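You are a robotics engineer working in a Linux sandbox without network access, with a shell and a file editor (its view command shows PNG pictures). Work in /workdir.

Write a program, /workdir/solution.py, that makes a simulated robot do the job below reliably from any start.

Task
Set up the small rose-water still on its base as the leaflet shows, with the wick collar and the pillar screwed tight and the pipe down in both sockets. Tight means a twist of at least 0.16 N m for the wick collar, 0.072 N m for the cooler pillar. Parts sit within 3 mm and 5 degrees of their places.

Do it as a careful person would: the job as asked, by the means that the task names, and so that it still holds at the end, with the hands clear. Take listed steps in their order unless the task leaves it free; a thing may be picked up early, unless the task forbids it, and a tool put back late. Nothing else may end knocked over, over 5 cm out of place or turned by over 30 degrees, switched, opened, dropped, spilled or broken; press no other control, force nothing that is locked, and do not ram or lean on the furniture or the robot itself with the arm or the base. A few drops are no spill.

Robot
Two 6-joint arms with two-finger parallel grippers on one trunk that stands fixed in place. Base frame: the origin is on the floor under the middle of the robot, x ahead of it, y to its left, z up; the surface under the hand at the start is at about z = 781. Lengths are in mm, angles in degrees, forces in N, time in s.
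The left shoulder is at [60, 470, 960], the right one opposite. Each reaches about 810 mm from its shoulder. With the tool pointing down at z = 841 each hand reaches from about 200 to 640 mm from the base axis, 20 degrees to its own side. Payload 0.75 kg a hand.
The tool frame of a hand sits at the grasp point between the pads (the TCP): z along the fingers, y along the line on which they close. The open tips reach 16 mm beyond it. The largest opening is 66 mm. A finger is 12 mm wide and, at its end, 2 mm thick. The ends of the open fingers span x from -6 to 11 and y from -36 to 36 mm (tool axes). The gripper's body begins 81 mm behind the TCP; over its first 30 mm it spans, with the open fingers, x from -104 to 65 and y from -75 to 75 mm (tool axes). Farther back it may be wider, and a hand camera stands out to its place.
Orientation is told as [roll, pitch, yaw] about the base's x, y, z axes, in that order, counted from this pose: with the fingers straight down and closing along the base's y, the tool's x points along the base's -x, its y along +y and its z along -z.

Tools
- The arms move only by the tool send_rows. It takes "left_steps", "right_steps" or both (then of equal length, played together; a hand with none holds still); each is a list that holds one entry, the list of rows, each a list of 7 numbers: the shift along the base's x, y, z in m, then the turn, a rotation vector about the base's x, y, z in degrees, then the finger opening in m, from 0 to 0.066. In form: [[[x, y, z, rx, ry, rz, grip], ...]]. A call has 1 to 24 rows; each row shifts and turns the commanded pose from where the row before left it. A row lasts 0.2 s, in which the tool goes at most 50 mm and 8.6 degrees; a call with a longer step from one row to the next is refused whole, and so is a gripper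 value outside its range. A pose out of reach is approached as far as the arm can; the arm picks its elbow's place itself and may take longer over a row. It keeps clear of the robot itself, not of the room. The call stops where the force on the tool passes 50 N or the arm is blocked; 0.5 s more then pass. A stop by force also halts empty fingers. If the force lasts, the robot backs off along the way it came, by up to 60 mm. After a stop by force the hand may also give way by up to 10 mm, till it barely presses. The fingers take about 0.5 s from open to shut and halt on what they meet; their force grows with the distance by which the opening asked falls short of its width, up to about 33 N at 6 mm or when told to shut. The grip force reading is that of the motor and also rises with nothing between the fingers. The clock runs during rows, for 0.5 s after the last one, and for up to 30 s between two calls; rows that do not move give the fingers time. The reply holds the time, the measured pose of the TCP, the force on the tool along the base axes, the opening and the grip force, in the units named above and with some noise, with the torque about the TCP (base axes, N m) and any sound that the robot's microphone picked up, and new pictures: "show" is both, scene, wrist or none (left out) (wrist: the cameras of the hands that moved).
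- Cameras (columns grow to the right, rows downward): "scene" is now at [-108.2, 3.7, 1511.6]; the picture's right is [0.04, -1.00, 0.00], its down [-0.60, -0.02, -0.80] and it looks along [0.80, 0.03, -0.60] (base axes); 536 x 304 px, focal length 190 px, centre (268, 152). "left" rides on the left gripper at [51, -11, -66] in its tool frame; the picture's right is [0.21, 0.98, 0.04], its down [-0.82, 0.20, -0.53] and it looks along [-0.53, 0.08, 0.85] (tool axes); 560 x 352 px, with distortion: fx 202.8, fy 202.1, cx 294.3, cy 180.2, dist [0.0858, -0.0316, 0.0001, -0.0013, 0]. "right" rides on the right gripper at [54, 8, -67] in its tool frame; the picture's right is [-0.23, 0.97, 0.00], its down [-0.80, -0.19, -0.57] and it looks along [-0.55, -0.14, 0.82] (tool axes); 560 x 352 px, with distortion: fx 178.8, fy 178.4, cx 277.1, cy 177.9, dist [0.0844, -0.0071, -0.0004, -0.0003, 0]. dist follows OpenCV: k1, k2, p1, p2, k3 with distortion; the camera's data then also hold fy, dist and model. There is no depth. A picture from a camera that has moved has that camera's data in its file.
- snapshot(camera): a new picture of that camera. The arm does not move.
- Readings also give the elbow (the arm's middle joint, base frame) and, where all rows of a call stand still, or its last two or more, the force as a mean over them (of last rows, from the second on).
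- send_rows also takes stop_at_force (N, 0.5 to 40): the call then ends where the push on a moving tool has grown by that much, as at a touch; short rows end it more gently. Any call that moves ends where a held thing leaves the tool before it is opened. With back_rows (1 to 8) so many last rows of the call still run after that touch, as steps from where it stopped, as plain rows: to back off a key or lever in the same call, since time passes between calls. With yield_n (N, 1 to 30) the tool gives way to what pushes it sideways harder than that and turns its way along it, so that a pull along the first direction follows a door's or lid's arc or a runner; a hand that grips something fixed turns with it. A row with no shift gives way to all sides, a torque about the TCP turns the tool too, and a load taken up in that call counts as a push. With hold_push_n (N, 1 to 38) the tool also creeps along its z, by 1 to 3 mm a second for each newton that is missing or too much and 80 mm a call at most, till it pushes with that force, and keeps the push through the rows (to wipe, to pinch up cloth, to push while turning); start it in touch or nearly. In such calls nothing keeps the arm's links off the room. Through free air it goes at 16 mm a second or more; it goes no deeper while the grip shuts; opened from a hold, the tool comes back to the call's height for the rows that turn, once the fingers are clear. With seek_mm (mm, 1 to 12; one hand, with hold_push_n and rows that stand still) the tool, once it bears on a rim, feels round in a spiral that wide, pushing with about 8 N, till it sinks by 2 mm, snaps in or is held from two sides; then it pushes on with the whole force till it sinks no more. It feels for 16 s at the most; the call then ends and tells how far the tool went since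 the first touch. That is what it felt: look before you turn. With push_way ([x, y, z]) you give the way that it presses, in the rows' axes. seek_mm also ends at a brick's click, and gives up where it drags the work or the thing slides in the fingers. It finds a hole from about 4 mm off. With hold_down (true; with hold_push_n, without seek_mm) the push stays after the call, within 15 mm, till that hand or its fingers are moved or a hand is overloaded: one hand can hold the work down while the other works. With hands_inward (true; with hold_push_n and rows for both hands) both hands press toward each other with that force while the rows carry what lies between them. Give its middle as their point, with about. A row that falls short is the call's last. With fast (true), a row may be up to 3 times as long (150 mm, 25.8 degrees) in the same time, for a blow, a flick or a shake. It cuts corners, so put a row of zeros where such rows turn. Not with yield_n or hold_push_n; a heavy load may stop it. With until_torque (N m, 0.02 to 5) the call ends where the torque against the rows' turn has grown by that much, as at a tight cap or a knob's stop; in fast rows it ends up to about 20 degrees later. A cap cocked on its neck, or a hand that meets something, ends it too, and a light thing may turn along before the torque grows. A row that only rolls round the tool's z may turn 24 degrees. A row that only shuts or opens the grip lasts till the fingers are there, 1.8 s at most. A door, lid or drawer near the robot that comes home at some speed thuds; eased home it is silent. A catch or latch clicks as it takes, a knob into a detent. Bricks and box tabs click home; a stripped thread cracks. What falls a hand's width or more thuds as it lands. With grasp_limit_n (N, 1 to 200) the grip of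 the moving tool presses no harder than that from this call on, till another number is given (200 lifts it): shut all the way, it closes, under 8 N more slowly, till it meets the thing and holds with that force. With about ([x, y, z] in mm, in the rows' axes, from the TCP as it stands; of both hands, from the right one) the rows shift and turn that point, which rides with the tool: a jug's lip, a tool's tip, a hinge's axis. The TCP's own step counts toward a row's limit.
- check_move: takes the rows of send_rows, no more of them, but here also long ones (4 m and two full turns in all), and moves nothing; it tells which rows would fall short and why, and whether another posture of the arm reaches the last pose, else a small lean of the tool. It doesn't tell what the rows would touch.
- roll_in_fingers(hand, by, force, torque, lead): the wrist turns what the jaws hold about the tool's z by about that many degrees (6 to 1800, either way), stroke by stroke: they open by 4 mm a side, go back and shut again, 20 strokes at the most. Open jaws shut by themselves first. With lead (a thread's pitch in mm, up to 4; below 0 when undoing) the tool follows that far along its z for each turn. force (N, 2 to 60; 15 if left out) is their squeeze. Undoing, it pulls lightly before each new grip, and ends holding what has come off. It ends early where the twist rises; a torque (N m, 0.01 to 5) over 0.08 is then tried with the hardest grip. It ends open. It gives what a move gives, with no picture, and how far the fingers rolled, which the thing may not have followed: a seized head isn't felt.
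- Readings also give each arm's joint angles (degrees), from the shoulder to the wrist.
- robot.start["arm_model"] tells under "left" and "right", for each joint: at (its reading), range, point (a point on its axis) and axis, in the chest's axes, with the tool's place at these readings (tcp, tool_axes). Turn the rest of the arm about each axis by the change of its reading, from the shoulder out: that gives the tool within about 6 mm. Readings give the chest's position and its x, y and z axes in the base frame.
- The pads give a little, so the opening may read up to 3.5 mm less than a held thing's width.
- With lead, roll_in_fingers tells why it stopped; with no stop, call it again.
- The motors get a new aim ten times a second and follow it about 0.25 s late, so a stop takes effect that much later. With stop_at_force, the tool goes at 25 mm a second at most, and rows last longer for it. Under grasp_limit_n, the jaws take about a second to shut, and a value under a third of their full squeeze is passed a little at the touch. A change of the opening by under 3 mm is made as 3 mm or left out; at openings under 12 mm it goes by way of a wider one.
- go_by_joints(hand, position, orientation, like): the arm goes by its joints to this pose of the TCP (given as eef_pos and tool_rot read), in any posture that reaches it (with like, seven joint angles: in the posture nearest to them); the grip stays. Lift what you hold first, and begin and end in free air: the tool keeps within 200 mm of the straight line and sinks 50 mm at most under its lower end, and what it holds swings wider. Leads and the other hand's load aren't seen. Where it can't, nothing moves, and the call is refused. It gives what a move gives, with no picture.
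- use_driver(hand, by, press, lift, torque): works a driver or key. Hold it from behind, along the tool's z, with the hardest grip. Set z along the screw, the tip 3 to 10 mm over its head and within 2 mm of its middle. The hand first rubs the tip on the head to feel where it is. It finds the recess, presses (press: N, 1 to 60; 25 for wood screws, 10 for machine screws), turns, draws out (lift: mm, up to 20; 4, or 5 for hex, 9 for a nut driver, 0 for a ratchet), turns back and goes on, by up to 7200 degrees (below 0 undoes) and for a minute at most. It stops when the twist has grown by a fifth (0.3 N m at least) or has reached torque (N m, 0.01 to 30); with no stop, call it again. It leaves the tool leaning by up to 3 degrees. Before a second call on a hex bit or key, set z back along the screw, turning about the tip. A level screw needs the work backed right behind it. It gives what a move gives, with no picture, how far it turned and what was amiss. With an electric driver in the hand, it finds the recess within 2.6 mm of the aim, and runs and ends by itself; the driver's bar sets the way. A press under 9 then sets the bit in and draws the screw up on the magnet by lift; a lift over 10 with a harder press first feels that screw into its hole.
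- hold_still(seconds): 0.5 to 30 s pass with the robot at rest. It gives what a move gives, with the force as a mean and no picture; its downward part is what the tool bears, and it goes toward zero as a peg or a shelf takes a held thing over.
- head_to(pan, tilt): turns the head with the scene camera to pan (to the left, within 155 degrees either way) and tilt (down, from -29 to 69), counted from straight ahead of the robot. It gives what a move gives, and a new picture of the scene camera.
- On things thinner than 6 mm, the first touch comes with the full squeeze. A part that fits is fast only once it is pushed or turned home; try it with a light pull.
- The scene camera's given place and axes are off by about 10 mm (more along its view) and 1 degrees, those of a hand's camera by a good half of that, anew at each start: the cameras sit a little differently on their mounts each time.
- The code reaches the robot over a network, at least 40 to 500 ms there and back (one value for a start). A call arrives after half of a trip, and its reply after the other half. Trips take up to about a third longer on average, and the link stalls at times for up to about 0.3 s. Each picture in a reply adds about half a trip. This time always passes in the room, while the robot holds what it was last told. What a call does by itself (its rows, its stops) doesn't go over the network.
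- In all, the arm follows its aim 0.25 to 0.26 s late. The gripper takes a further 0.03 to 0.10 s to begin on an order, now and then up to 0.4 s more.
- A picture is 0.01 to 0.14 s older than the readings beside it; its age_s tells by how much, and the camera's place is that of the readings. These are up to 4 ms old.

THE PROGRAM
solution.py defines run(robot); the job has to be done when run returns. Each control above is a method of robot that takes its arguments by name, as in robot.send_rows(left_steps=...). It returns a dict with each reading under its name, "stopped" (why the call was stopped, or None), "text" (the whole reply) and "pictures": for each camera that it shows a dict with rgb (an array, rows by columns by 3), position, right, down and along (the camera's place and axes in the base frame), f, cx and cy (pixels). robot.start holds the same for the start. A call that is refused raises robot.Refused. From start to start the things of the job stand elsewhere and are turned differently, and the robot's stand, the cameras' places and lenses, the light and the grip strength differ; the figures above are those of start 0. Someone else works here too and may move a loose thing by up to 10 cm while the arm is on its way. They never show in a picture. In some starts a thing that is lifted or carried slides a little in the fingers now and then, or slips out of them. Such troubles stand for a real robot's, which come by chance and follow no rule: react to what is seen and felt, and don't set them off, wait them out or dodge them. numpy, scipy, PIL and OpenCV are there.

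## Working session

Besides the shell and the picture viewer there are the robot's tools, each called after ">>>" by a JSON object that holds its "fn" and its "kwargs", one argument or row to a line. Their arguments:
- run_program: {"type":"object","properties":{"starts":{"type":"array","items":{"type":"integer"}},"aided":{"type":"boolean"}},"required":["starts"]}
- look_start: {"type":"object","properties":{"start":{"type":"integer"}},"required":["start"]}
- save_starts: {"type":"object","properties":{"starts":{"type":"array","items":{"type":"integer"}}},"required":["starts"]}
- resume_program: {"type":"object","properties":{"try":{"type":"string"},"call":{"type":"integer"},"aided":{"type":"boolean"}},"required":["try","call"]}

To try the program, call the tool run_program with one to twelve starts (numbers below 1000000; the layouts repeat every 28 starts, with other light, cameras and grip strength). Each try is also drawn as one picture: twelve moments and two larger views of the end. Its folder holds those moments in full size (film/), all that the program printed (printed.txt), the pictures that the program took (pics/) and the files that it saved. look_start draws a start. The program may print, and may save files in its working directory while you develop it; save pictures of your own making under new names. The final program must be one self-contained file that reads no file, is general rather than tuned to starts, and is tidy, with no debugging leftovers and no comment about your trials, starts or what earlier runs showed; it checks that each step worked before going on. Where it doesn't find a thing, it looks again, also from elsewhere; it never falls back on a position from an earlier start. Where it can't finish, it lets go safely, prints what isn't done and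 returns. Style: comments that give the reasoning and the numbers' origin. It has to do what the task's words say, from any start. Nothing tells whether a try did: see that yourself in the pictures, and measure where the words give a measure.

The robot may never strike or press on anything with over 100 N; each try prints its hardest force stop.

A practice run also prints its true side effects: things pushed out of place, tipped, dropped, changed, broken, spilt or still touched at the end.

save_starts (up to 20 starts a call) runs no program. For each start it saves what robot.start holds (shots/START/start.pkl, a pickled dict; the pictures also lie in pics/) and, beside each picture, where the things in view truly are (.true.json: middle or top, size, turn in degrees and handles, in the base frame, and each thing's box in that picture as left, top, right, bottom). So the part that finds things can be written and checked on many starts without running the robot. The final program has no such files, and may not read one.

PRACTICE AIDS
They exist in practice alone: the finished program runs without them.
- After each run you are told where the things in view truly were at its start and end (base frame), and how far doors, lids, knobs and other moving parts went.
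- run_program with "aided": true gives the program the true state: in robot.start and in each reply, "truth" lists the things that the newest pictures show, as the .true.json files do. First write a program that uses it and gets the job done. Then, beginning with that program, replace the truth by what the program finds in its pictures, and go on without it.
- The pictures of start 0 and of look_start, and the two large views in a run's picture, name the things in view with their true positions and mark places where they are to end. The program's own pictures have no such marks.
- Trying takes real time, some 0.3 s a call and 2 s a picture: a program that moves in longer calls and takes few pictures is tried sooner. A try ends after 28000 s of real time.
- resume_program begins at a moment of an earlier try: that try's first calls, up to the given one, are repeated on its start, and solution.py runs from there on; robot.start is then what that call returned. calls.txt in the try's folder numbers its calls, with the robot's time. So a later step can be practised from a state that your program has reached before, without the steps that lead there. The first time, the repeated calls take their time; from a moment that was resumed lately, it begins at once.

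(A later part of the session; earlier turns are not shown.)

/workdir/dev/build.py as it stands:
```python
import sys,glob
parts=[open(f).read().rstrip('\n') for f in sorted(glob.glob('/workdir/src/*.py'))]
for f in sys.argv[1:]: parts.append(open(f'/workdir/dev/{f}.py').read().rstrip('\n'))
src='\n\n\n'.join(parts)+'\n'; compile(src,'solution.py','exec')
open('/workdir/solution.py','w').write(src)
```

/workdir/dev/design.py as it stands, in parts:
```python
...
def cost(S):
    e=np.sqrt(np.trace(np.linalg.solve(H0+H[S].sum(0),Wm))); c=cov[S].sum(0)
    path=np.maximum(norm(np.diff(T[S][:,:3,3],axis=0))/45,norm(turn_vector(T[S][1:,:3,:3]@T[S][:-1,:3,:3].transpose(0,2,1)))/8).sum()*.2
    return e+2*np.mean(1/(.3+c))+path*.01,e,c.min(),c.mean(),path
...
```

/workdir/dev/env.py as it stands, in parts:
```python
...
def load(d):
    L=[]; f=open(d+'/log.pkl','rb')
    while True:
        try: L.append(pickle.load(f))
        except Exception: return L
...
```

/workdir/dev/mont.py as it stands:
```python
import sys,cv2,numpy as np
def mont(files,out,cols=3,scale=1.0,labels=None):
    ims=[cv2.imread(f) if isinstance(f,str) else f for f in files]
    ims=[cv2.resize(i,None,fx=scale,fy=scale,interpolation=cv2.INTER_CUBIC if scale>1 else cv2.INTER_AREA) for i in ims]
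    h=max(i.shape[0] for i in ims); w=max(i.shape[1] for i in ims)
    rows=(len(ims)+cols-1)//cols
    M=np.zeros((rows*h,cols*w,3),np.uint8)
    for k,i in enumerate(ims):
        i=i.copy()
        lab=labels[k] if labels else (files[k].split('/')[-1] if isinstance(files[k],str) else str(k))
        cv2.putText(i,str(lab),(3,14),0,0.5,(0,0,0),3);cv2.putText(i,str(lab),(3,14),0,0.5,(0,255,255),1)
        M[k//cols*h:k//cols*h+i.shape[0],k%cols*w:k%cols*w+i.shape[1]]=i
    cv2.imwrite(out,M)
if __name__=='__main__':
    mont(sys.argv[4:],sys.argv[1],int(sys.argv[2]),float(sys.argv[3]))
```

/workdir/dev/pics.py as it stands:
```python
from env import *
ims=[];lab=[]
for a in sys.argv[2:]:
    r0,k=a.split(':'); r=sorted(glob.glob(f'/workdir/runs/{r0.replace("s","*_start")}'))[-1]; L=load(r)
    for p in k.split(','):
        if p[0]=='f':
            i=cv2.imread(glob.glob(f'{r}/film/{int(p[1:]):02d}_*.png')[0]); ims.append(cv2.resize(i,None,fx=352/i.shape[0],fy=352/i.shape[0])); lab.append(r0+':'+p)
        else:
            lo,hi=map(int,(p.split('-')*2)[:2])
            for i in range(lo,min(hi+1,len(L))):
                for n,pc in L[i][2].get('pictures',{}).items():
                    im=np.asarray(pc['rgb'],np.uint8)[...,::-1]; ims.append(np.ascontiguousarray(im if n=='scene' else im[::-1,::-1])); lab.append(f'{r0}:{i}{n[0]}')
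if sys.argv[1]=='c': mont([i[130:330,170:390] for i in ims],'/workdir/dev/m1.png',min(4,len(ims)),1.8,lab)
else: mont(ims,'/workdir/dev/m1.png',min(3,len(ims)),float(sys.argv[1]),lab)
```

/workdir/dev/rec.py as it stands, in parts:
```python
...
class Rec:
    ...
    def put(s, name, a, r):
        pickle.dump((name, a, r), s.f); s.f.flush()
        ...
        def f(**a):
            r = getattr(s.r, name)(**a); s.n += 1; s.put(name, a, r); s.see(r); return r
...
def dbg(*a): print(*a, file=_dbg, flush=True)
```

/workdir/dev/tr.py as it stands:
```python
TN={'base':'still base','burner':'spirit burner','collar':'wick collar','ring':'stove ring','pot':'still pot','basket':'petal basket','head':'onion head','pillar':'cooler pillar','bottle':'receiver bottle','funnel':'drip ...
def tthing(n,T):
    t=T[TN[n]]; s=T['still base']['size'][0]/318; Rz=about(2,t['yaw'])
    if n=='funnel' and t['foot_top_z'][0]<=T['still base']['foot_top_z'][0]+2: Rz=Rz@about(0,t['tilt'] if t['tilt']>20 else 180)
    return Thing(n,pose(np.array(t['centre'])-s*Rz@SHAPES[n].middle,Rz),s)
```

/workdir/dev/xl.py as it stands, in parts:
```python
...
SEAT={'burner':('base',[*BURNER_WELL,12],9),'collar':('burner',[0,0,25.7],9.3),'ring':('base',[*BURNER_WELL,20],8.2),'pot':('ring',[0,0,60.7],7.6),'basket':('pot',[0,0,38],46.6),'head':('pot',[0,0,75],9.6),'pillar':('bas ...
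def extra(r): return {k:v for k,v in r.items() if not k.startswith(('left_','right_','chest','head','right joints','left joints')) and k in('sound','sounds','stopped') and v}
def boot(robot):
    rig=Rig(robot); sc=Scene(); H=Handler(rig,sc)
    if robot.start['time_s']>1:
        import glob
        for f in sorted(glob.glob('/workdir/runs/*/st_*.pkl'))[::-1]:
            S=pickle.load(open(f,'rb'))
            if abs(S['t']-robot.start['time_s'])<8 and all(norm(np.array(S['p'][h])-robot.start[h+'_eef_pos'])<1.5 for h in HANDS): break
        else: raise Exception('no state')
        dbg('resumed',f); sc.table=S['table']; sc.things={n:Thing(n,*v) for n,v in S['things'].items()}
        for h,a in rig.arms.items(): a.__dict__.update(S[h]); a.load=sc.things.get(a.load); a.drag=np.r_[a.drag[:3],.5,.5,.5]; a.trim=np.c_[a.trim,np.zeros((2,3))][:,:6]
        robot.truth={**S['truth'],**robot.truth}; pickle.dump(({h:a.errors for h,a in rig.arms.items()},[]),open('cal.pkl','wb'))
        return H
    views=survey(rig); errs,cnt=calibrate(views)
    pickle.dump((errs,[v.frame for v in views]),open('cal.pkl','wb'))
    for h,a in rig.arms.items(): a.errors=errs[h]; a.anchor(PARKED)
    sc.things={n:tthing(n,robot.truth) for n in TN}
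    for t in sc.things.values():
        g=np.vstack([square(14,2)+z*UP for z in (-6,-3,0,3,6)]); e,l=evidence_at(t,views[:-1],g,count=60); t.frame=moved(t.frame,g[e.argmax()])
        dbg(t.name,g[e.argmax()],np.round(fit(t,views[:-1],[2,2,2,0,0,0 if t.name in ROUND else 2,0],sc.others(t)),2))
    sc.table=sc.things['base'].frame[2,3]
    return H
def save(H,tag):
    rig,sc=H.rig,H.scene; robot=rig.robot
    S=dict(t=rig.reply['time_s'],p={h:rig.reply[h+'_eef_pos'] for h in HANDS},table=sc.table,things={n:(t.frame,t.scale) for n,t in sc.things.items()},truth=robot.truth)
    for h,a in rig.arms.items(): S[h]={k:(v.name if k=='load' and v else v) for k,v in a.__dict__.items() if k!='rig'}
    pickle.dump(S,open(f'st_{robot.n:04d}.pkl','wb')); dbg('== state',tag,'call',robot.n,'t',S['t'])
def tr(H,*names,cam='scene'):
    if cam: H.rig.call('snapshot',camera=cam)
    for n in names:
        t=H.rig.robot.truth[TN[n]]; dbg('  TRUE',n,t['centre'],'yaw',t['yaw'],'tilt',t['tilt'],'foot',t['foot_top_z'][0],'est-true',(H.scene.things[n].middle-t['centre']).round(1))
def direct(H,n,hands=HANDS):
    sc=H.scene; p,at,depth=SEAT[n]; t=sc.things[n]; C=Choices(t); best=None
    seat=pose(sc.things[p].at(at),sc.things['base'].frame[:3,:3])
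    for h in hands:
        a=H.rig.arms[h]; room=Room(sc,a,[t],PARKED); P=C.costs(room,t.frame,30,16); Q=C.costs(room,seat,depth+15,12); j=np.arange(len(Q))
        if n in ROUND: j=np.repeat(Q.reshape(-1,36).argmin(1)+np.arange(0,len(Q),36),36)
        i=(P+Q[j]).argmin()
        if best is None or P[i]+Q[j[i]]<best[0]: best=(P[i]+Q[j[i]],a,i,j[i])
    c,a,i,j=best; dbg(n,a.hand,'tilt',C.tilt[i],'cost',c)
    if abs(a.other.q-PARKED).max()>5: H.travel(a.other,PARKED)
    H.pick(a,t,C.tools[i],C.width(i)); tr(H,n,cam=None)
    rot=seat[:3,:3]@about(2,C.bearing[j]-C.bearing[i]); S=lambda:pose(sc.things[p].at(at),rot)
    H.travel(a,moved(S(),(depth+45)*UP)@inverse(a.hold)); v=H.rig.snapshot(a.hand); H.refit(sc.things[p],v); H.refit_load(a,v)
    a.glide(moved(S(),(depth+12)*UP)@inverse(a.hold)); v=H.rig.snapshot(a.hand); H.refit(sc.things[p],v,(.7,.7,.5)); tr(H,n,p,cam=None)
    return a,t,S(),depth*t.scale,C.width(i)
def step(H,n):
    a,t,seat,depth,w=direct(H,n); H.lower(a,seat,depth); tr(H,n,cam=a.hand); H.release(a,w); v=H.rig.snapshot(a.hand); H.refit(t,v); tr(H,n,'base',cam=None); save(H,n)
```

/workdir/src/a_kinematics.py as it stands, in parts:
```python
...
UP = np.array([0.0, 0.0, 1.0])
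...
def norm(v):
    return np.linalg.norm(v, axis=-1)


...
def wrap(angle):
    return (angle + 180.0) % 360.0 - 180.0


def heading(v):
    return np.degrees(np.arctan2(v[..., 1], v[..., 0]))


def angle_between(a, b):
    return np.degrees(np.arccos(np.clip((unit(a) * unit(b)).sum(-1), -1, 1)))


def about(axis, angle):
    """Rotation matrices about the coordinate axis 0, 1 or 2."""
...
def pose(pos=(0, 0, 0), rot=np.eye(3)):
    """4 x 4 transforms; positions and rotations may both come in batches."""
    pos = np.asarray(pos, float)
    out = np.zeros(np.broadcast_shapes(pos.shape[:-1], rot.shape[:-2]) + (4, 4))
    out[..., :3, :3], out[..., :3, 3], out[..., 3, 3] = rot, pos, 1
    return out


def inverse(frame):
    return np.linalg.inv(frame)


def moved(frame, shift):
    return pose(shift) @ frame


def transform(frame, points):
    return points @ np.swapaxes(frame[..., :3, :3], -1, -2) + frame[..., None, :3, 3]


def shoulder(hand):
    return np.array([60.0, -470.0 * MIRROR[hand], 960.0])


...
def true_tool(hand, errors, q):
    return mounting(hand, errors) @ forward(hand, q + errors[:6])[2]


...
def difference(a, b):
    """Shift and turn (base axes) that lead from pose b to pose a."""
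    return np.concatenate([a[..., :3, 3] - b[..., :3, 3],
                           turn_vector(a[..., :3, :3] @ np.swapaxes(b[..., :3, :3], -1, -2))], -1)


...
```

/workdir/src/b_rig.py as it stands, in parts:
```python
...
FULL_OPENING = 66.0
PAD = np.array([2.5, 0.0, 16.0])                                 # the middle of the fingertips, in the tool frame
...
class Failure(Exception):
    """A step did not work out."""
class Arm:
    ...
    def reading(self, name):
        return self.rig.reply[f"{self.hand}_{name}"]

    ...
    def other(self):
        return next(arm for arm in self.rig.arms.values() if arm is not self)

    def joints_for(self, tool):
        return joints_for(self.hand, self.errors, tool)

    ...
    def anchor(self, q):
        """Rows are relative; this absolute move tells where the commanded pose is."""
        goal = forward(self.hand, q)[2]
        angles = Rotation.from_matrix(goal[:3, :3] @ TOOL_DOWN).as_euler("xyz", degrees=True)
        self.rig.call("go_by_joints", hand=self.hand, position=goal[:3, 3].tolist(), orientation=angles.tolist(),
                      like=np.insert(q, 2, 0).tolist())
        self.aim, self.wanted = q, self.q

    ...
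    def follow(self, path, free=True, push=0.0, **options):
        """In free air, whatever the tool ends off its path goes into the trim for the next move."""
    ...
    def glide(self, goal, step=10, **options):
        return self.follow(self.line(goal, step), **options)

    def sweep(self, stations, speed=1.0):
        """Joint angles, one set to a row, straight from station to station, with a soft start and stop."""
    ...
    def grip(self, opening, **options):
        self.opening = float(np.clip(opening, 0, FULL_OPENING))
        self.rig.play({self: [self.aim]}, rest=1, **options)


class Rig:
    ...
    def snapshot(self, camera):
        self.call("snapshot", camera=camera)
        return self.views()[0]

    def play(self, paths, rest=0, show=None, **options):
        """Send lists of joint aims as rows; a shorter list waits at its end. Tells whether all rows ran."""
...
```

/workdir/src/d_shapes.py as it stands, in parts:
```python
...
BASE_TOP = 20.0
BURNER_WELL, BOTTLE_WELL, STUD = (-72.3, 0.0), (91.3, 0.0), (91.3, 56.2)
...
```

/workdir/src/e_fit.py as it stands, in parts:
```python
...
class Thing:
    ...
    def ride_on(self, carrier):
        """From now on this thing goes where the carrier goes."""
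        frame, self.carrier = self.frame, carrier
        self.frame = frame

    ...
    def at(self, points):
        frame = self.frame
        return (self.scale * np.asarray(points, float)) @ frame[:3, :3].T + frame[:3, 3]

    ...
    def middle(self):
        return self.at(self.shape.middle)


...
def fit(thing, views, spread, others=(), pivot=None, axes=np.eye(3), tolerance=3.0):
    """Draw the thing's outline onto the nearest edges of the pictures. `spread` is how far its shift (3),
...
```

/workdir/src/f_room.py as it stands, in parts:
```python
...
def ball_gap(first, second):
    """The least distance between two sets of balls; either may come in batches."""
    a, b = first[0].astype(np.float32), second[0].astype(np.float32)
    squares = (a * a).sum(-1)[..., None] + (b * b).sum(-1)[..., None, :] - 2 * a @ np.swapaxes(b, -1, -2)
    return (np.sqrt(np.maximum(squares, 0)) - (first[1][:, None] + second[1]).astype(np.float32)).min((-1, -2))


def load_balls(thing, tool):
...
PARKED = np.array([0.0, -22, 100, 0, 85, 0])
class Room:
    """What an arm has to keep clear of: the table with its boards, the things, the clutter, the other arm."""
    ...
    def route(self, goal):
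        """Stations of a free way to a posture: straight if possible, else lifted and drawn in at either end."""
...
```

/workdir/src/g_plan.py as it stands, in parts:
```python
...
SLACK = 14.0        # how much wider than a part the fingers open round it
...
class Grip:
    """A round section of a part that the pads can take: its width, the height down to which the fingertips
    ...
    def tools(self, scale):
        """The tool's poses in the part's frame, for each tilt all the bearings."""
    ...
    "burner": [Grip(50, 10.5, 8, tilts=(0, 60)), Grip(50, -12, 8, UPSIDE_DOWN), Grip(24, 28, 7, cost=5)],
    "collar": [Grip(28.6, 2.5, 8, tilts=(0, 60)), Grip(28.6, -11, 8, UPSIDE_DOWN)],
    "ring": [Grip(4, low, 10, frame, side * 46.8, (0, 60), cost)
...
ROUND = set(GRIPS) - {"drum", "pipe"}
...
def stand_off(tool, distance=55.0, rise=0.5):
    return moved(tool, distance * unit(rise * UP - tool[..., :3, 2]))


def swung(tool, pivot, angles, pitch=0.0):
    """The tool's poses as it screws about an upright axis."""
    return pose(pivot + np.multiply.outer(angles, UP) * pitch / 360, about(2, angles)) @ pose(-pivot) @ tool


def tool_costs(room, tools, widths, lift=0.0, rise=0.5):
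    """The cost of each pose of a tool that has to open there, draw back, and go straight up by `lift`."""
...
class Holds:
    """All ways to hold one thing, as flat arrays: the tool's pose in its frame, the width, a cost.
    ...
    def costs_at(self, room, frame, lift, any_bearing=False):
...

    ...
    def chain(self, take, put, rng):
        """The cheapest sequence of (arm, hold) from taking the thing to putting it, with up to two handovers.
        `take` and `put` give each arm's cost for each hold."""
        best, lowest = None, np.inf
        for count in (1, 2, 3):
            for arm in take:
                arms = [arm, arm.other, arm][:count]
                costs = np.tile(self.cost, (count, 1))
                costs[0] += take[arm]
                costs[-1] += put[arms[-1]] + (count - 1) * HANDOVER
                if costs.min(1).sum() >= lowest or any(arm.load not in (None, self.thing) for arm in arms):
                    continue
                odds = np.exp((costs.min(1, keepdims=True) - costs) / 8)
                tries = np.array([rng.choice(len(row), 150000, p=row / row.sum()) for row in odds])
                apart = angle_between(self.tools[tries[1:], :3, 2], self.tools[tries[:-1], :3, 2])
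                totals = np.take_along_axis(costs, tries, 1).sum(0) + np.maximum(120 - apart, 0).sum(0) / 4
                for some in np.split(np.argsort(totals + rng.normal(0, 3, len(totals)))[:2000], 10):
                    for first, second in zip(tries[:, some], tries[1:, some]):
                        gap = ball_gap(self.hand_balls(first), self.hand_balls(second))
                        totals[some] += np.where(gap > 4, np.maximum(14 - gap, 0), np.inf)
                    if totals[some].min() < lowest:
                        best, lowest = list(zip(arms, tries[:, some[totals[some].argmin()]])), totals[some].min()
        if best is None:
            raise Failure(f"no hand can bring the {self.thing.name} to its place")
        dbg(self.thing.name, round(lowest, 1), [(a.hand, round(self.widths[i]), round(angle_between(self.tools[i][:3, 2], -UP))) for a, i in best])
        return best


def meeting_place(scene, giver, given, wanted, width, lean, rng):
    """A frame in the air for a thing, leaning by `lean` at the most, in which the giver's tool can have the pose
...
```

```bash
cd /workdir; python3 - <<'E'
s=open('src/g_plan.py').read()
s=s.replace('''                for some in np.split(np.argsort(totals + rng.normal(0, 3, len(totals)))[:2000], 10):
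                    for first''','''                for some in np.split(np.argsort(totals + rng.uniform(0, 4, len(totals)))[:20000], 100):
                    if totals[some].mean() + 5 > lowest:
                        break
                    for first''')
s=s.replace('Grip(28.6, 2.5, 8, tilts=(0, 60))','Grip(28.6, 2.5, 8)')
s=s.replace("np.maximum(14 - gap, 0), np.inf)","np.maximum(12 - gap, 0), np.inf)")
open('src/g_plan.py','w').write(s)
s=open('src/f_room.py').read()
s=s.replace('''    a, b = first[0].astype(np.float32), second[0].astype(np.float32)
    squares = (a * a).sum(-1)[..., None] + (b * b).sum(-1)[..., None, :] - 2 * a @ np.swapaxes(b, -1, -2)
    return (np.sqrt(np.maximum(squares, 0)) - (first[1][:, None] + second[1]).astype(np.float32)).min((-1, -2))''','''    a, b = first[0].astype(np.float32), second[0].astype(np.float32)
    gaps = -2 * a @ np.swapaxes(b, -1, -2)
    gaps += (a * a).sum(-1)[..., None] + 1
    gaps += (b * b).sum(-1)[..., None, :]
    return (np.sqrt(gaps, out=gaps) - (first[1][:, None] + second[1]).astype(np.float32)).min((-1, -2))''')
open('src/f_room.py','w').write(s)
E
cat > src/h_handling.py <<'E'
# ======================================================================================
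# Handling the parts
# ======================================================================================

class Seat:
    """Where a part belongs in the frame of the part that bears it, and how far it goes down into or over that."""

    def __init__(self, parent, place, depth):
        self.parent, self.place, self.depth = parent, np.array(place, float), depth


SEATS = {
    "burner": Seat("base", (*BURNER_WELL, 12), 8.7),
    "collar": Seat("burner", (0, 0, 26.3), 8.7),
    "ring": Seat("base", (*BURNER_WELL, BASE_TOP), 8.2),
    "pot": Seat("ring", (0, 0, 60.7), 7.6),
    "basket": Seat("pot", (0, 0, 38), 46.6),
    "head": Seat("pot", (0, 0, 75), 9.6),
    "pillar": Seat("base", (*STUD, BASE_TOP), 12.6),
    "bottle": Seat("base", (*BOTTLE_WELL, 12), 8.7),
    "funnel": Seat("bottle", (0, 0, 58.9), 15.6),
    "drum": Seat("base", (*BOTTLE_WELL, 123.7), 31),
    "pipe": Seat("base", (9.5, 0, 193.5), 17),
}


class Scene:
    def __init__(self):
        self.things, self.table, self.front, self.clutter = {}, None, None, np.zeros((0, 3))

    def others(self, thing):
        return [other for other in self.things.values() if other is not thing]

    def seat(self, name):
        seat = SEATS[name]
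        return pose(self.things[seat.parent].at(seat.place), self.things[seat.parent].frame[:3, :3])


class Handler:
    def __init__(self, rig, scene):
        self.rig, self.scene, self.rng = rig, scene, np.random.default_rng(0)

    def travel(self, arm, goal):
        q = arm.joints_for(goal) if goal.ndim == 2 else goal
        if np.abs(q - arm.wanted).max() < 0.1:
            return
        path = arm.sweep(Room(self.scene, arm).route(q), 0.7 if arm.load else 0.9)
        arm.trim *= 0.3
        if not arm.follow(path, free=goal.ndim == 2, rest=1):
            raise Failure(f"the {arm.hand} arm was stopped on its way")

    def refit(self, thing, view, spread=(2, 2, 0)):
        before = thing.frame
        r = fit(thing, [view], [*spread, 0, 0, 0 if thing.name in ROUND and abs(before[2, 2]) > 0.9 else 1.5, 0], self.scene.others(thing))
        dbg("   refit", thing.name, np.round(r, 2), difference(thing.frame, before).round(1))
        return r

    def refit_load(self, arm, view):
        thing, before = arm.load, arm.load.frame
        pinch = transform(inverse(arm.hold), (PAD - 8 * UP)[None])[0] / thing.scale
        r = fit(thing, [view], [1.0, 0.4, 1.0, 1, 2.5, 1, 0], self.scene.others(thing), pinch, arm.tool[:3, :3], 4)
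        hold = inverse(arm.tool) @ thing.frame
        dbg("   inhand", thing.name, np.round(r, 2), difference(hold, arm.hold).round(1))
        arm.hold = hold
        return r

    def grasp(self, arm, thing, grasp, width, rise=0.5):
        arm.opening = min(width + SLACK + 6, FULL_OPENING)
        self.travel(arm, stand_off(thing.frame @ grasp, rise=rise))
        seen = Thing(thing.name, thing.frame, thing.scale)
        self.refit(thing, self.rig.snapshot(arm.hand), (2, 2, 1))
        goal = thing.frame @ grasp
        arm.opening = min(width + SLACK, FULL_OPENING)
        arm.glide(stand_off(goal, 28, rise))
        self.refit(thing, self.rig.snapshot(arm.hand), (2, 2, 1))
        frame = thing.frame
        goal = frame @ grasp
        for distance in (16, 8, 3, 0):
            arm.glide(stand_off(goal, distance, rise), 4)
        dbg("   approach", difference(arm.tool, goal).round(1))
        arm.grip(0, grasp_limit_n=200)
        hold = inverse(arm.tool) @ frame
        hold[1, 3] -= (hold @ grasp)[1, 3]
        thing.ride_on(None)
        arm.load, arm.hold = thing, hold
        dbg("   grip", arm.gap, round(width, 1), arm.reading("grip_force"), difference(arm.tool, goal).round(1))

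    def release(self, arm, rise=0.5):
        arm.glide(arm.tool, free=False)
        arm.load = None
        arm.grip(arm.gap + SLACK)
        arm.glide(stand_off(arm.tool, rise=rise), 6, free=False)

    def fetch(self, thing, put):
        """Get the thing into a hand, in a hold for which put(holds, room) gives a low cost."""
        scene, arms = self.scene, self.rig.arms.values()
        holder = next((arm for arm in arms if arm.load is thing), None)
        holds, rooms = Holds(thing, holder), {arm: Room(scene, arm, thing, PARKED) for arm in arms}
        if holder:
            take = {arm: np.full(len(holds.cost), np.inf) for arm in arms}
            take[holder][0] = 0
        else:
            take = {arm: holds.costs_at(rooms[arm], thing.frame, 30) for arm in arms}
        chain = holds.chain(take, {arm: put(holds, rooms[arm]) for arm in arms}, self.rng)
        arm, index = chain[0]
        self.travel(arm.other, PARKED) if not arm.other.load else None
        if not holder:
            self.grasp(arm, thing, holds.tools[index], holds.widths[index])
            arm.glide(moved(arm.tool, 40 * UP), 5, free=False)
            self.refit_load(arm, self.rig.snapshot(arm.hand))
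        for arm, index in chain[1:]:
            giver, tool, width = arm.other, holds.tools[index], holds.widths[index]
            lean = 180 if thing.name in ("funnel", "pipe", "pillar") or thing.frame[2, 2] < 0.8 else 25
            self.travel(giver, meeting_place(scene, giver, inverse(giver.hold), [tool], width, lean, self.rng) @ inverse(giver.hold))
            self.refit_load(giver, self.rig.snapshot(giver.hand))
            self.grasp(arm, thing, tool, width, rise=0)
            self.release(giver, rise=0)
            self.travel(giver, PARKED)
            self.refit_load(arm, self.rig.snapshot(arm.hand))
        return arm

    def lower(self, arm, seat, depth):
        """Line the load up just above its seat's mouth and let it down till it stops. Returns its height over the seat."""
        thing = arm.load

        def tool_at(height):
            return seat @ pose(height * UP) @ inverse(arm.hold)

        def off():
            return (inverse(seat) @ thing.frame)[:3, 3]

        for height in (8, 5, 3.5, 2.5, 2, 1.5, 1):
            arm.glide(tool_at(min(depth + height, off()[2])), 3)
            dbg("   above", height, (off() - depth * UP).round(1), angle_between(thing.frame[:3, 2], seat[:3, 2]).round(1))
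            if off()[2] < depth + 3.5 and norm(off()[:2]) < 0.6:
                break
        aim = off()[2]
        while aim > max(off()[2] - 2.5, -6):
            aim -= np.clip(aim / 3, 2.5, 3 if aim > depth - 3 else 8)
            arm.glide(tool_at(aim), 2, free=False)
            dbg("   down", round(aim, 1), off().round(1), arm.reading("contact_force"))
        return off()[2]

    def present(self, arm, seat, depth, parent):
        """Bring the load over its seat, and look at both."""
        local = inverse(parent.frame) @ seat
        self.travel(arm, seat @ pose((depth + 45) * UP) @ inverse(arm.hold))
        view = self.rig.snapshot(arm.hand)
        self.refit(parent, view)
        seat = parent.frame @ local
        self.refit_load(arm, view)
        arm.glide(seat @ pose((depth + 14) * UP) @ inverse(arm.hold), 7)
        view = self.rig.snapshot(arm.hand)
        self.refit(parent, view)
        self.refit_load(arm, view)
        return parent.frame @ local

    def place(self, name):
        scene, thing, parent = self.scene, self.scene.things[name], self.scene.things[SEATS[name].parent]
        seat, depth = scene.seat(name), SEATS[name].depth * thing.scale
        arm = self.fetch(thing, lambda holds, room: holds.costs_at(room, seat, depth + 30, name in ROUND))
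        if name in ROUND:
            seats = swung(seat, seat[:3, 3], np.arange(0.0, 360, 5))
            seat = seats[tool_costs(Room(scene, arm), seats @ inverse(arm.hold), arm.gap, depth + 45).argmin()]
        self.lower(arm, self.present(arm, seat, depth, parent), depth)
        return arm
E
python3 - <<'E'
s=open('/workdir/dev/xl.py').read()
s=s[:s.index('def direct')]
s=s.replace("    sc.table=sc.things['base'].frame[2,3]\n","    sc.table=sc.things['base'].frame[2,3]; sc.front=min(t.middle[0] for t in sc.things.values())+20\n")
s=s.replace("table=sc.table,things={n:(t.frame,t.scale) for n,t in sc.things.items()}","table=(sc.table,sc.front),things={n:(t.frame,t.scale,t.carrier and t.carrier.name) for n,t in sc.things.items()}")
s=s.replace("sc.table=S['table']; sc.things={n:Thing(n,*v) for n,v in S['things'].items()}","sc.table,sc.front=S['table']; sc.things={n:Thing(n,*v[:2]) for n,v in S['things'].items()}; [t.ride_on(sc.things.get(S['things'][n][2])) for n,t in sc.things.items()]; robot.n=int(f[-8:-4])")
s+='''def step(H,n):
    a=H.place(n); t=a.load; tr(H,n,cam=a.hand); H.release(a); t.ride_on(H.scene.things[SEATS[n].parent]); S=H.scene.seat(n)
    t.frame=pose(np.r_[t.frame[:2,3],S[2,3]],about(2,heading(t.frame[:3,0]))); v=H.rig.snapshot(a.hand); H.refit(t,v); tr(H,n,SEATS[n].parent,cam=None); save(H,n)
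def rep(H,a,tag,n='collar',p='burner'):
    T=H.rig.robot.truth; c=T[TN[n]]; b=T[TN[p]]
    dbg(tag,'yaw',c['yaw'],b['yaw'],'rel',wrap(c['yaw']-b['yaw']),'d',np.subtract(c['centre'],b['centre']),'tilt',c['tilt'],b['tilt'],'F',a.reading('contact_force'),'T',a.reading('ft_torque'),'off',difference(a.tool,true_tool(a.hand,a.errors,a.wanted)).round(1),a.gap,extra(H.rig.reply))
'''
s=s[:s.index('SEAT={')]+s[s.index('def extra'):]
open('/workdir/dev/xl.py','w').write(s)
E
cat > dev/x9.py <<'E'
def run(robot):
    robot=Rec(robot); H=boot(robot); sc=H.scene; save(H,'boot'); step(H,'burner'); b,c=sc.things['burner'],sc.things['collar']
    a=min(H.rig.arms.values(),key=lambda a:norm(c.middle-shoulder(a.hand)))
    def slanted(arm,width):
        return lambda holds,room: np.where((room.arm is arm)&(holds.widths>width)&(holds.tools[:,2,0]<0)&(holds.tools[:,2,2]<0),np.maximum(58-angle_between(holds.tools[:,:3,2],-UP),0)**2/15,np.inf)
    H.fetch(b,slanted(a.other,40)); H.fetch(c,slanted(a,20)); h=a.other
    given=inverse(h.hold); mine=pose(b.scale*33*UP)@inverse(a.hold); opp=heading(given[:3,2])+180-heading(mine[:3,2])
    F=meeting_place(sc,h,given,swung(mine,np.zeros(3),opp+np.array([40.,-40])),30,0,H.rng)
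    H.travel(h,F@given); H.refit_load(h,H.rig.snapshot(h.hand)); h.glide(moved(F,-8*UP)@inverse(h.hold),4)
    seat=H.present(a,b.frame@pose(b.scale*33*UP,about(2,opp+30)),2,b); tr(H,'collar','burner',cam=None); H.lower(a,seat,2); tr(H,'collar','burner',cam=a.hand); H.rig.snapshot(h.hand); H.rig.snapshot('scene'); save(H,'collar on')
E
python3 dev/build.py rec xl x9
```

```text
(no output)
```

>>> {"fn": "run_program", "kwargs": {
  "starts": [7,10],
  "aided": true
}}

```text
start 7: the program ran to its end; ended at 156 s after 84 calls; force stops 0; side effects: rs burner is still touched; rs wick is still touched; picture: runs/019_start7/film.png
truly, at the start (base frame, mm): still base middle [515.0, -14.0, 795.0], turned -83.0 degrees; spirit burner middle [385.0, 233.0, 818.0], turned -12.0 degrees; stove ring middle [434.0, 374.0, 835.0], turned 147.0 degrees; still pot middle [553.0, 399.0, 843.0], turned 126.0 degrees; petal basket middle [464.0, 267.0, 830.0], turned -61.0 degrees; onion head middle [598.0, 248.0, 841.0], turned -161.0 degrees; receiver bottle middle [392.0, -406.0, 838.0], turned 159.0 degrees; drip funnel middle [378.0, -283.0, 804.0], turned 130.0 degrees; cooler drum middle [485.0, -289.0, 832.0], turned -93.0 degrees; swan neck pipe middle [592.0, -349.0, 824.0], turned -91.0 degrees; wick collar middle [357.0, -338.0, 813.0], turned 42.0 degrees; cooler pillar middle [518.0, -422.0, 864.0], turned -9.0 degrees; still cooler board middle [480.0, -348.0, 802.0], turned -91.0 degrees
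truly, at the end (base frame, mm): still base middle [515.0, -14.0, 795.0], turned -83.0 degrees; spirit burner middle [456.0, 65.0, 860.0], turned 160.0 degrees; stove ring middle [434.0, 374.0, 835.0], turned 147.0 degrees; still pot middle [553.0, 399.0, 843.0], turned 126.0 degrees; petal basket middle [464.0, 267.0, 830.0], turned -61.0 degrees; onion head middle [598.0, 248.0, 841.0], turned -161.0 degrees; receiver bottle middle [392.0, -406.0, 838.0], turned 159.0 degrees; drip funnel middle [378.0, -283.0, 804.0], turned 130.0 degrees; cooler drum middle [485.0, -289.0, 832.0], turned -93.0 degrees; swan neck pipe middle [593.0, -349.0, 824.0], turned -91.0 degrees; wick collar middle [456.0, 65.0, 889.0], turned 146.0 degrees; still pot board middle [494.0, 334.0, 789.0], turned -88.0 degrees; kitchen scale tare button middle [848.0, 181.0, 797.0], slid to -0.0 (shut 0.0, open 2.0); still cooler board middle [480.0, -348.0, 802.0], turned -91.0 degrees
truly, parts that move: kitchen scale tare button slides from 0 (shut) to 2 (open) mm: -0 at the start, -0 to -0 on the way, -0 at the end

start 10: the program ran to its end; ended at 125 s after 85 calls; force stops 0; side effects: rs burner is still touched; rs wick is still touched; picture: runs/019_start10/film.png
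truly, at the start (base frame, mm): still base middle [518.0, 142.0, 795.0], turned -111.0 degrees; spirit burner middle [444.0, 423.0, 820.0], turned -7.0 degrees; stove ring middle [501.0, 560.0, 837.0], turned -152.0 degrees; still pot middle [375.0, 558.0, 844.0], turned -5.0 degrees; petal basket middle [355.0, 439.0, 832.0], turned -104.0 degrees; onion head middle [547.0, 434.0, 842.0], turned 93.0 degrees; receiver bottle middle [441.0, -306.0, 838.0], turned -97.0 degrees; drip funnel middle [342.0, -123.0, 798.0], turned 141.0 degrees; cooler drum middle [521.0, -143.0, 832.0], turned -85.0 degrees; swan neck pipe middle [633.0, -192.0, 824.0], turned -85.0 degrees; wick collar middle [407.0, -206.0, 813.0], turned 19.0 degrees; cooler pillar middle [566.0, -271.0, 864.0], turned -168.0 degrees; still cooler board middle [521.0, -201.0, 803.0], turned -85.0 degrees
truly, at the end (base frame, mm): still base middle [518.0, 142.0, 795.0], turned -111.0 degrees; spirit burner middle [423.0, 92.0, 869.0], turned -47.0 degrees; stove ring middle [501.0, 560.0, 837.0], turned -152.0 degrees; still pot middle [375.0, 558.0, 844.0], turned -5.0 degrees; petal basket middle [355.0, 439.0, 832.0], turned -104.0 degrees; onion head middle [547.0, 434.0, 842.0], turned 93.0 degrees; receiver bottle middle [441.0, -306.0, 838.0], turned -97.0 degrees; drip funnel middle [342.0, -123.0, 798.0], turned 141.0 degrees; cooler drum middle [521.0, -143.0, 832.0], turned -85.0 degrees; swan neck pipe middle [633.0, -192.0, 824.0], turned -85.0 degrees; wick collar middle [423.0, 91.0, 898.0], turned 123.0 degrees; cooler pillar middle [566.0, -271.0, 864.0], turned -168.0 degrees; still cooler board middle [521.0, -201.0, 803.0], turned -85.0 degrees; still pot board middle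 [449.0, 518.0, 790.0], turned -85.0 degrees
truly, parts that move: kitchen scale tare button slides from 0 (shut) to 2 (open) mm: -0 at the start, -0 to -0 on the way, -0 at the end
```

```bash
cd /workdir; tail -n +14 runs/019_start7/dbg.txt | cut -c1-150; tail -n 28 runs/019_start10/dbg.txt | cut -c1-150
```

```text
burner 2.2 [('left', 51, 15)]
   refit burner [  0.59 695.84] [-0.6  0.1  0.9  0.  -0.  -0. ]
   refit burner [  0.59 712.25] [ 0.  -0.2  0.1 -0.   0.  -0. ]
   approach [ 1.  -0.9  0.9 -0.1  0.1 -0. ]
   grip 49.3 50.8 29.7 [ 1.8 -0.3  0.7 -0.  -0.2  0.2]
   inhand burner [  0.57 558.52] [-1.2 -0.2  0.7  0.1 -0.5 -0.1]
   refit base [   0.78 1721.57] [-0. -0.  0. -0. -0. -0.]
   inhand burner [  0.57 547.31] [ 0.4 -0.2  0.2 -0.3  1.5  0. ]
   refit base [   0.71 1684.72] [ 0.   0.2 -0.  -0.  -0.  -0. ]
   inhand burner [  0.57 546.39] [ 0.1  0.6  0.3 -0.1  0.7  0. ]
   above 8 [-1.8  0.5  4.5] 0.7
   above 5 [-0.5  0.3  4.3] 0.3
   above 3.5 [-0.7  0.4  2.5] 0.2
   above 2.5 [-0.8 -0.   2.5] 0.2
   above 2 [ 1.2 -0.3  1.3] 0.4
   above 1.5 [-1.4  0.1  1.3] 0.3
   above 1 [ 0.  -0.3  1.7] 0.1
   down 7.5 [ 1.6 -0.4 11.1] [-4.2, 3.6, 1.7]
  TRUE burner [507.0, 58.0, 817.0] yaw -44.0 tilt 2 foot 797.0 est-true [2.4 0.7 0.9]
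   refit burner [  0.6 632.7] [ 0.8  1.5  0.  -0.  -0.  -0. ]
  TRUE burner [507.0, 60.0, 808.0] yaw -52.0 tilt 0 foot 790.0 est-true [ 3.7 -0.2 -1.2]
  TRUE base [515.0, -14.0, 795.0] yaw -83.0 tilt 0 foot 778.0 est-true [2.  1.  0.5]
== state burner call 43 t 87.8
burner 15.8 [('left', 51, 50)]
   refit burner [  0.58 428.18] [ 0.9  1.3  1.1  0.   0.  -0. ]
   refit burner [  0.41 427.42] [-1.1 -0.3  1.1  0.   0.   0. ]
   approach [-0.2  1.  -0.6 -0.   0.1  0.4]
   grip 50.0 50.8 29.9 [ 0.7 -0.9 -0.6 -0.2  0.  -0.1]
   inhand burner [  0.58 332.19] [ 0.6 -0.3 -0.2  0.1 -1.7 -0.1]
collar 15.7 [('right', 29, 50)]
   refit collar [  0.65 257.97] [0.3 0.  0.  0.  0.  0. ]
   refit collar [  0.6 277.6] [ 0.4 -0.  -0.4  0.   0.   0. ]
   approach [ 0.7  0.7  0.6 -0.1 -0.  -0.1]
   grip 29.2 29.0 29.4 [ 1.6  0.6  0.6  0.  -0.1  0.1]
   inhand collar [  0.6  219.27] [-0.6  0.  -0.3  0.   0.5  0. ]
  meet 4.2 [459.  67. 877.] 0.0
   inhand burner [  0.73 326.88] [ 0.2  0.  -0.2  0.3 -1.  -0.3]
   refit burner [  0.5  601.14] [ 0.1 -0.6  0.   0.  -0.  -0. ]
   inhand collar [  0.66 224.62] [ 0.1  0.1  0.6 -0.1 -0.7  0.1]
   refit burner [  0.51 619.16] [ 0.3 -0.1  0.  -0.   0.  -0. ]
   inhand collar [  0.68 222.97] [-0.4 -0.   0.  -0.  -0.   0. ]
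  TRUE collar [456.0, 64.0, 906.0] yaw 145.0 tilt 0 foot 893.0 est-true [1.5 0.5 0. ]
  TRUE burner [456.0, 65.0, 860.0] yaw 161.0 tilt 3 foot 841.0 est-true [ 2.  -0.1  1.3]
   above 8 [-0.5 -0.4  9. ] 0.2
   above 5 [0.  0.4 4.1] 0.2
   above 3.5 [ 0.   0.9 -0.2] 0.5
   above 2.5 [0.3 0.2 0.4] 0.3
   down -0.1 [ 0.7  0.1 -0.2] [-4.6, -4.5, 2.3]
   down -2.6 [ 0.7 -0.2 -0.5] [-2.5, -3.0, 3.0]
   down -5.1 [ 0.8 -0.5 -1. ] [-2.4, -3.9, 4.2]
  TRUE collar [455.0, 65.0, 889.0] yaw 146.0 tilt 0 foot 876.0 est-true [ 2.5  0.7 -0.1]
  TRUE burner [456.0, 65.0, 860.0] yaw 160.0 tilt 0 foot 841.0 est-true [1.7 0.3 0.9]
== state collar on call 84 t 154.5
   grip 49.2 50.8 34.0 [-0.2 -0.6  0.3  0.1 -0.1 -0.1]
   inhand burner [  0.59 306.97] [-0.1  0.1 -0.4 -0.1 -1.3  0.1]
collar 11.2 [('right', 29, 50)]
   refit collar [  0.63 240.9 ] [ 0.   0.8 -0.   0.   0.   0. ]
   refit collar [  0.65 256.91] [ 0.  0. -0.  0.  0.  0.]
   approach [ 1.1  1.5  1.1  0.5  0.1 -0.1]
   grip 29.0 29.0 32.8 [1.1 1.5 1.  0.4 0.1 0. ]
   inhand collar [  0.46 190.04] [-0.1 -0.2 -0.5 -0.1  0.7  0.1]
  meet 4.5 [422.  97. 888.] 0.0
   inhand burner [  0.68 307.99] [ 0.9 -0.1 -1.1  0.  -0.9 -0.1]
   refit burner [  0.56 650.5 ] [ 2.5 -0.2  0.   0.  -0.   0. ]
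   inhand collar [  0.59 191.04] [ 0.3 -0.1  0.  -0.1 -0.7  0.1]
   refit burner [  0.55 581.59] [ 2.4 -0.4  0.   0.  -0.  -0. ]
   inhand collar [  0.57 190.63] [ 0.2 -0.1 -0.2 -0.1 -0.2  0.1]
  TRUE collar [423.0, 90.0, 917.0] yaw 131.0 tilt 1 foot 904.0 est-true [ 0.4  4.7 -1.6]
  TRUE burner [422.0, 91.0, 872.0] yaw -47.0 tilt 1 foot 853.0 est-true [ 0.5  3.7 -1. ]
   above 8 [ 0.7 -0.4  7.4] 0.1
   above 5 [0.9 0.1 5.3] 0.3
   above 3.5 [0.1 0.3 3.7] 0.3
   above 2.5 [0.3 0.4 2.4] 0.3
   down 1.9 [-0.5  0.3  1.5] [-1.8, -0.9, 3.6]
   down -0.6 [-0.   0.3 -0.2] [-0.6, 0.0, 4.0]
   down -3.1 [-0.1 -0.5 -1.4] [0.1, 1.4, 5.6]
   down -5.6 [ 0.1 -0.7 -3.4] [3.0, 4.4, 4.9]
   down -8.1 [ 0.1 -1.  -3.5] [1.8, 3.3, 6.5]
  TRUE collar [423.0, 91.0, 898.0] yaw 123.0 tilt 2 foot 884.0 est-true [ 0.   4.4 -1.8]
  TRUE burner [423.0, 92.0, 869.0] yaw -47.0 tilt 2 foot 849.0 est-true [-2.2  4.6 -1.5]
== state collar on call 85 t 124.0
```

```bash
cd /workdir/dev; python3 pics.py 1 019s7:82-84 019s10:83-85
```

```text
(no output)
```

View /workdir/dev/m1.png

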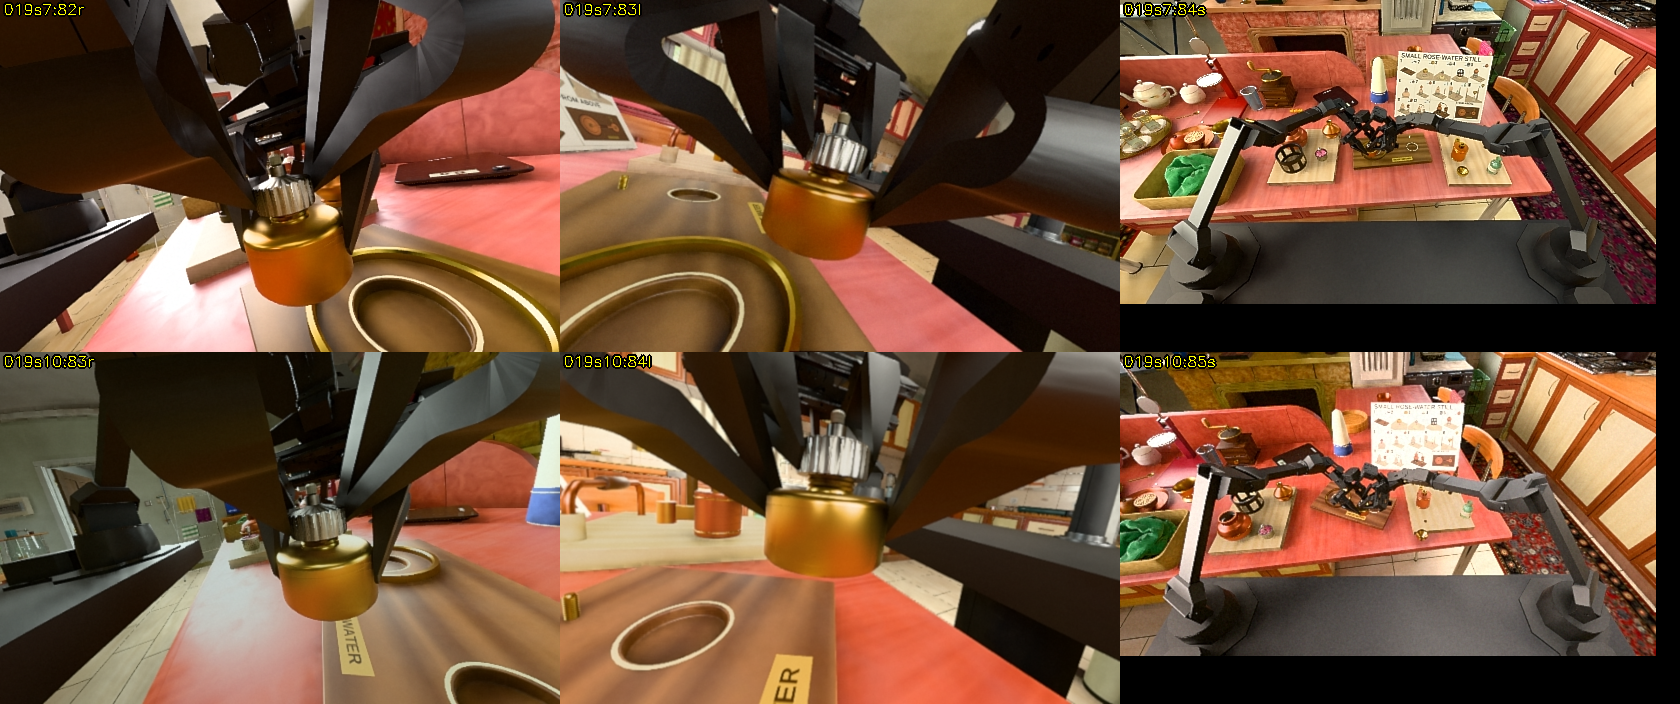

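```bash
cd /workdir
cat > dev/x10.py <<'E'
def run(robot):
    robot=Rec(robot); rig=Rig(robot); a=rig.arms['right']; out=[]
    for q0 in (np.array([35,30,55,10,70,5.]),np.array([20,0,100,-20,60,30.])):
      for mode in ('joints','rows'):
        a.anchor(q0)
        for k in range(48):
            tri=lambda p:abs((k+p/4)%p-p/2)-p/4
            q=q0+np.array([.08*tri(24),.45*tri(32),.15*tri(28),.2*tri(20),.15*tri(24),.2*tri(16)])
            t=rig.reply['time_s']
            a.anchor(q) if mode=='joints' else rig.play({a:[q]})
            out.append((mode,q,a.q,rig.reply['time_s']-t,np.r_[a.reading('contact_force'),a.reading('ft_torque')]))
    pickle.dump(out,open('out.pkl','wb'))
E
python3 dev/build.py rec xl x10
```

```text
(no output)
```

>>> {"fn": "run_program", "kwargs": {
  "starts": [7],
  "aided": true
}}

```text
start 7: the program ran to its end; ended at 212 s after 196 calls; force stops 0; side effects: none; picture: runs/020_start7/film.png
truly, at the start (base frame, mm): still base middle [515.0, -14.0, 795.0], turned -83.0 degrees; spirit burner middle [385.0, 233.0, 818.0], turned -12.0 degrees; stove ring middle [434.0, 374.0, 835.0], turned 147.0 degrees; still pot middle [553.0, 399.0, 843.0], turned 126.0 degrees; petal basket middle [464.0, 267.0, 830.0], turned -61.0 degrees; onion head middle [598.0, 248.0, 841.0], turned -161.0 degrees; receiver bottle middle [392.0, -406.0, 838.0], turned 159.0 degrees; drip funnel middle [378.0, -283.0, 804.0], turned 130.0 degrees; cooler drum middle [485.0, -289.0, 832.0], turned -93.0 degrees; swan neck pipe middle [592.0, -349.0, 824.0], turned -91.0 degrees; wick collar middle [357.0, -338.0, 813.0], turned 42.0 degrees; cooler pillar middle [518.0, -422.0, 864.0], turned -9.0 degrees; still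 cooler board middle [480.0, -348.0, 802.0], turned -91.0 degrees
truly, at the end (base frame, mm): still base middle [515.0, -14.0, 795.0], turned -83.0 degrees; spirit burner middle [385.0, 233.0, 818.0], turned -12.0 degrees; stove ring middle [434.0, 374.0, 835.0], turned 147.0 degrees; still pot middle [553.0, 399.0, 843.0], turned 126.0 degrees; petal basket middle [464.0, 267.0, 830.0], turned -61.0 degrees; onion head middle [598.0, 248.0, 841.0], turned -161.0 degrees; receiver bottle middle [392.0, -406.0, 838.0], turned 159.0 degrees; drip funnel middle [378.0, -283.0, 804.0], turned 130.0 degrees; cooler drum middle [485.0, -289.0, 832.0], turned -93.0 degrees; swan neck pipe middle [592.0, -349.0, 824.0], turned -91.0 degrees; wick collar middle [357.0, -338.0, 813.0], turned 42.0 degrees; cooler pillar middle [518.0, -422.0, 864.0], turned -9.0 degrees; still cooler board middle [480.0, -348.0, 802.0], turned -91.0 degrees; leaflet middle [816.0, -257.0, 911.0], turned -97.0 degrees; still pot board middle [494.0, 334.0, 789.0], turned -88.0 degrees
```

```bash
cd /workdir/dev; cat > plot.py <<'E'
import cv2,numpy as np
def plot(series,w=420,h=170,title=''):
    im=np.full((h,w,3),255,np.uint8); lo=min(np.nanmin(s) for s in series); hi=max(np.nanmax(s) for s in series)+1e-9
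    for s,c in zip(series,[(0,0,0),(0,0,255),(255,0,0),(0,160,0),(200,0,200)]):
        p=np.c_[np.linspace(5,w-5,len(s)),h-5-(np.array(s)-lo)/(hi-lo)*(h-22)]; cv2.polylines(im,[(p*8).astype(np.int32)],False,c,1,cv2.LINE_AA,3)
    cv2.putText(im,f'{title} {lo:.2f}..{hi:.2f}',(4,12),0,.4,(0,0,0)); cv2.rectangle(im,(0,0),(w-1,h-1),(180,180,180)); return im
E
python3 - <<'E'
from env import *
from plot import plot
O=pickle.load(open('/workdir/runs/020_start7/out.pkl','rb')); cols=[]
for b in range(4):
    o=O[48*b:48*b+48]; A=np.array([x[1] for x in o]); Q=np.array([x[2] for x in o]); print(o[0][0],np.mean([x[3] for x in o]))
    cols.append(np.vstack([plot([A[:,j],Q[:,j]],title=f'{o[0][0]} J{j+1}') for j in range(6)]))
cv2.imwrite('m1.png',np.hstack(cols))
E
```

```text
joints 1.0729166666666667
rows 1.075
joints 1.0708333333333335
rows 1.075
```

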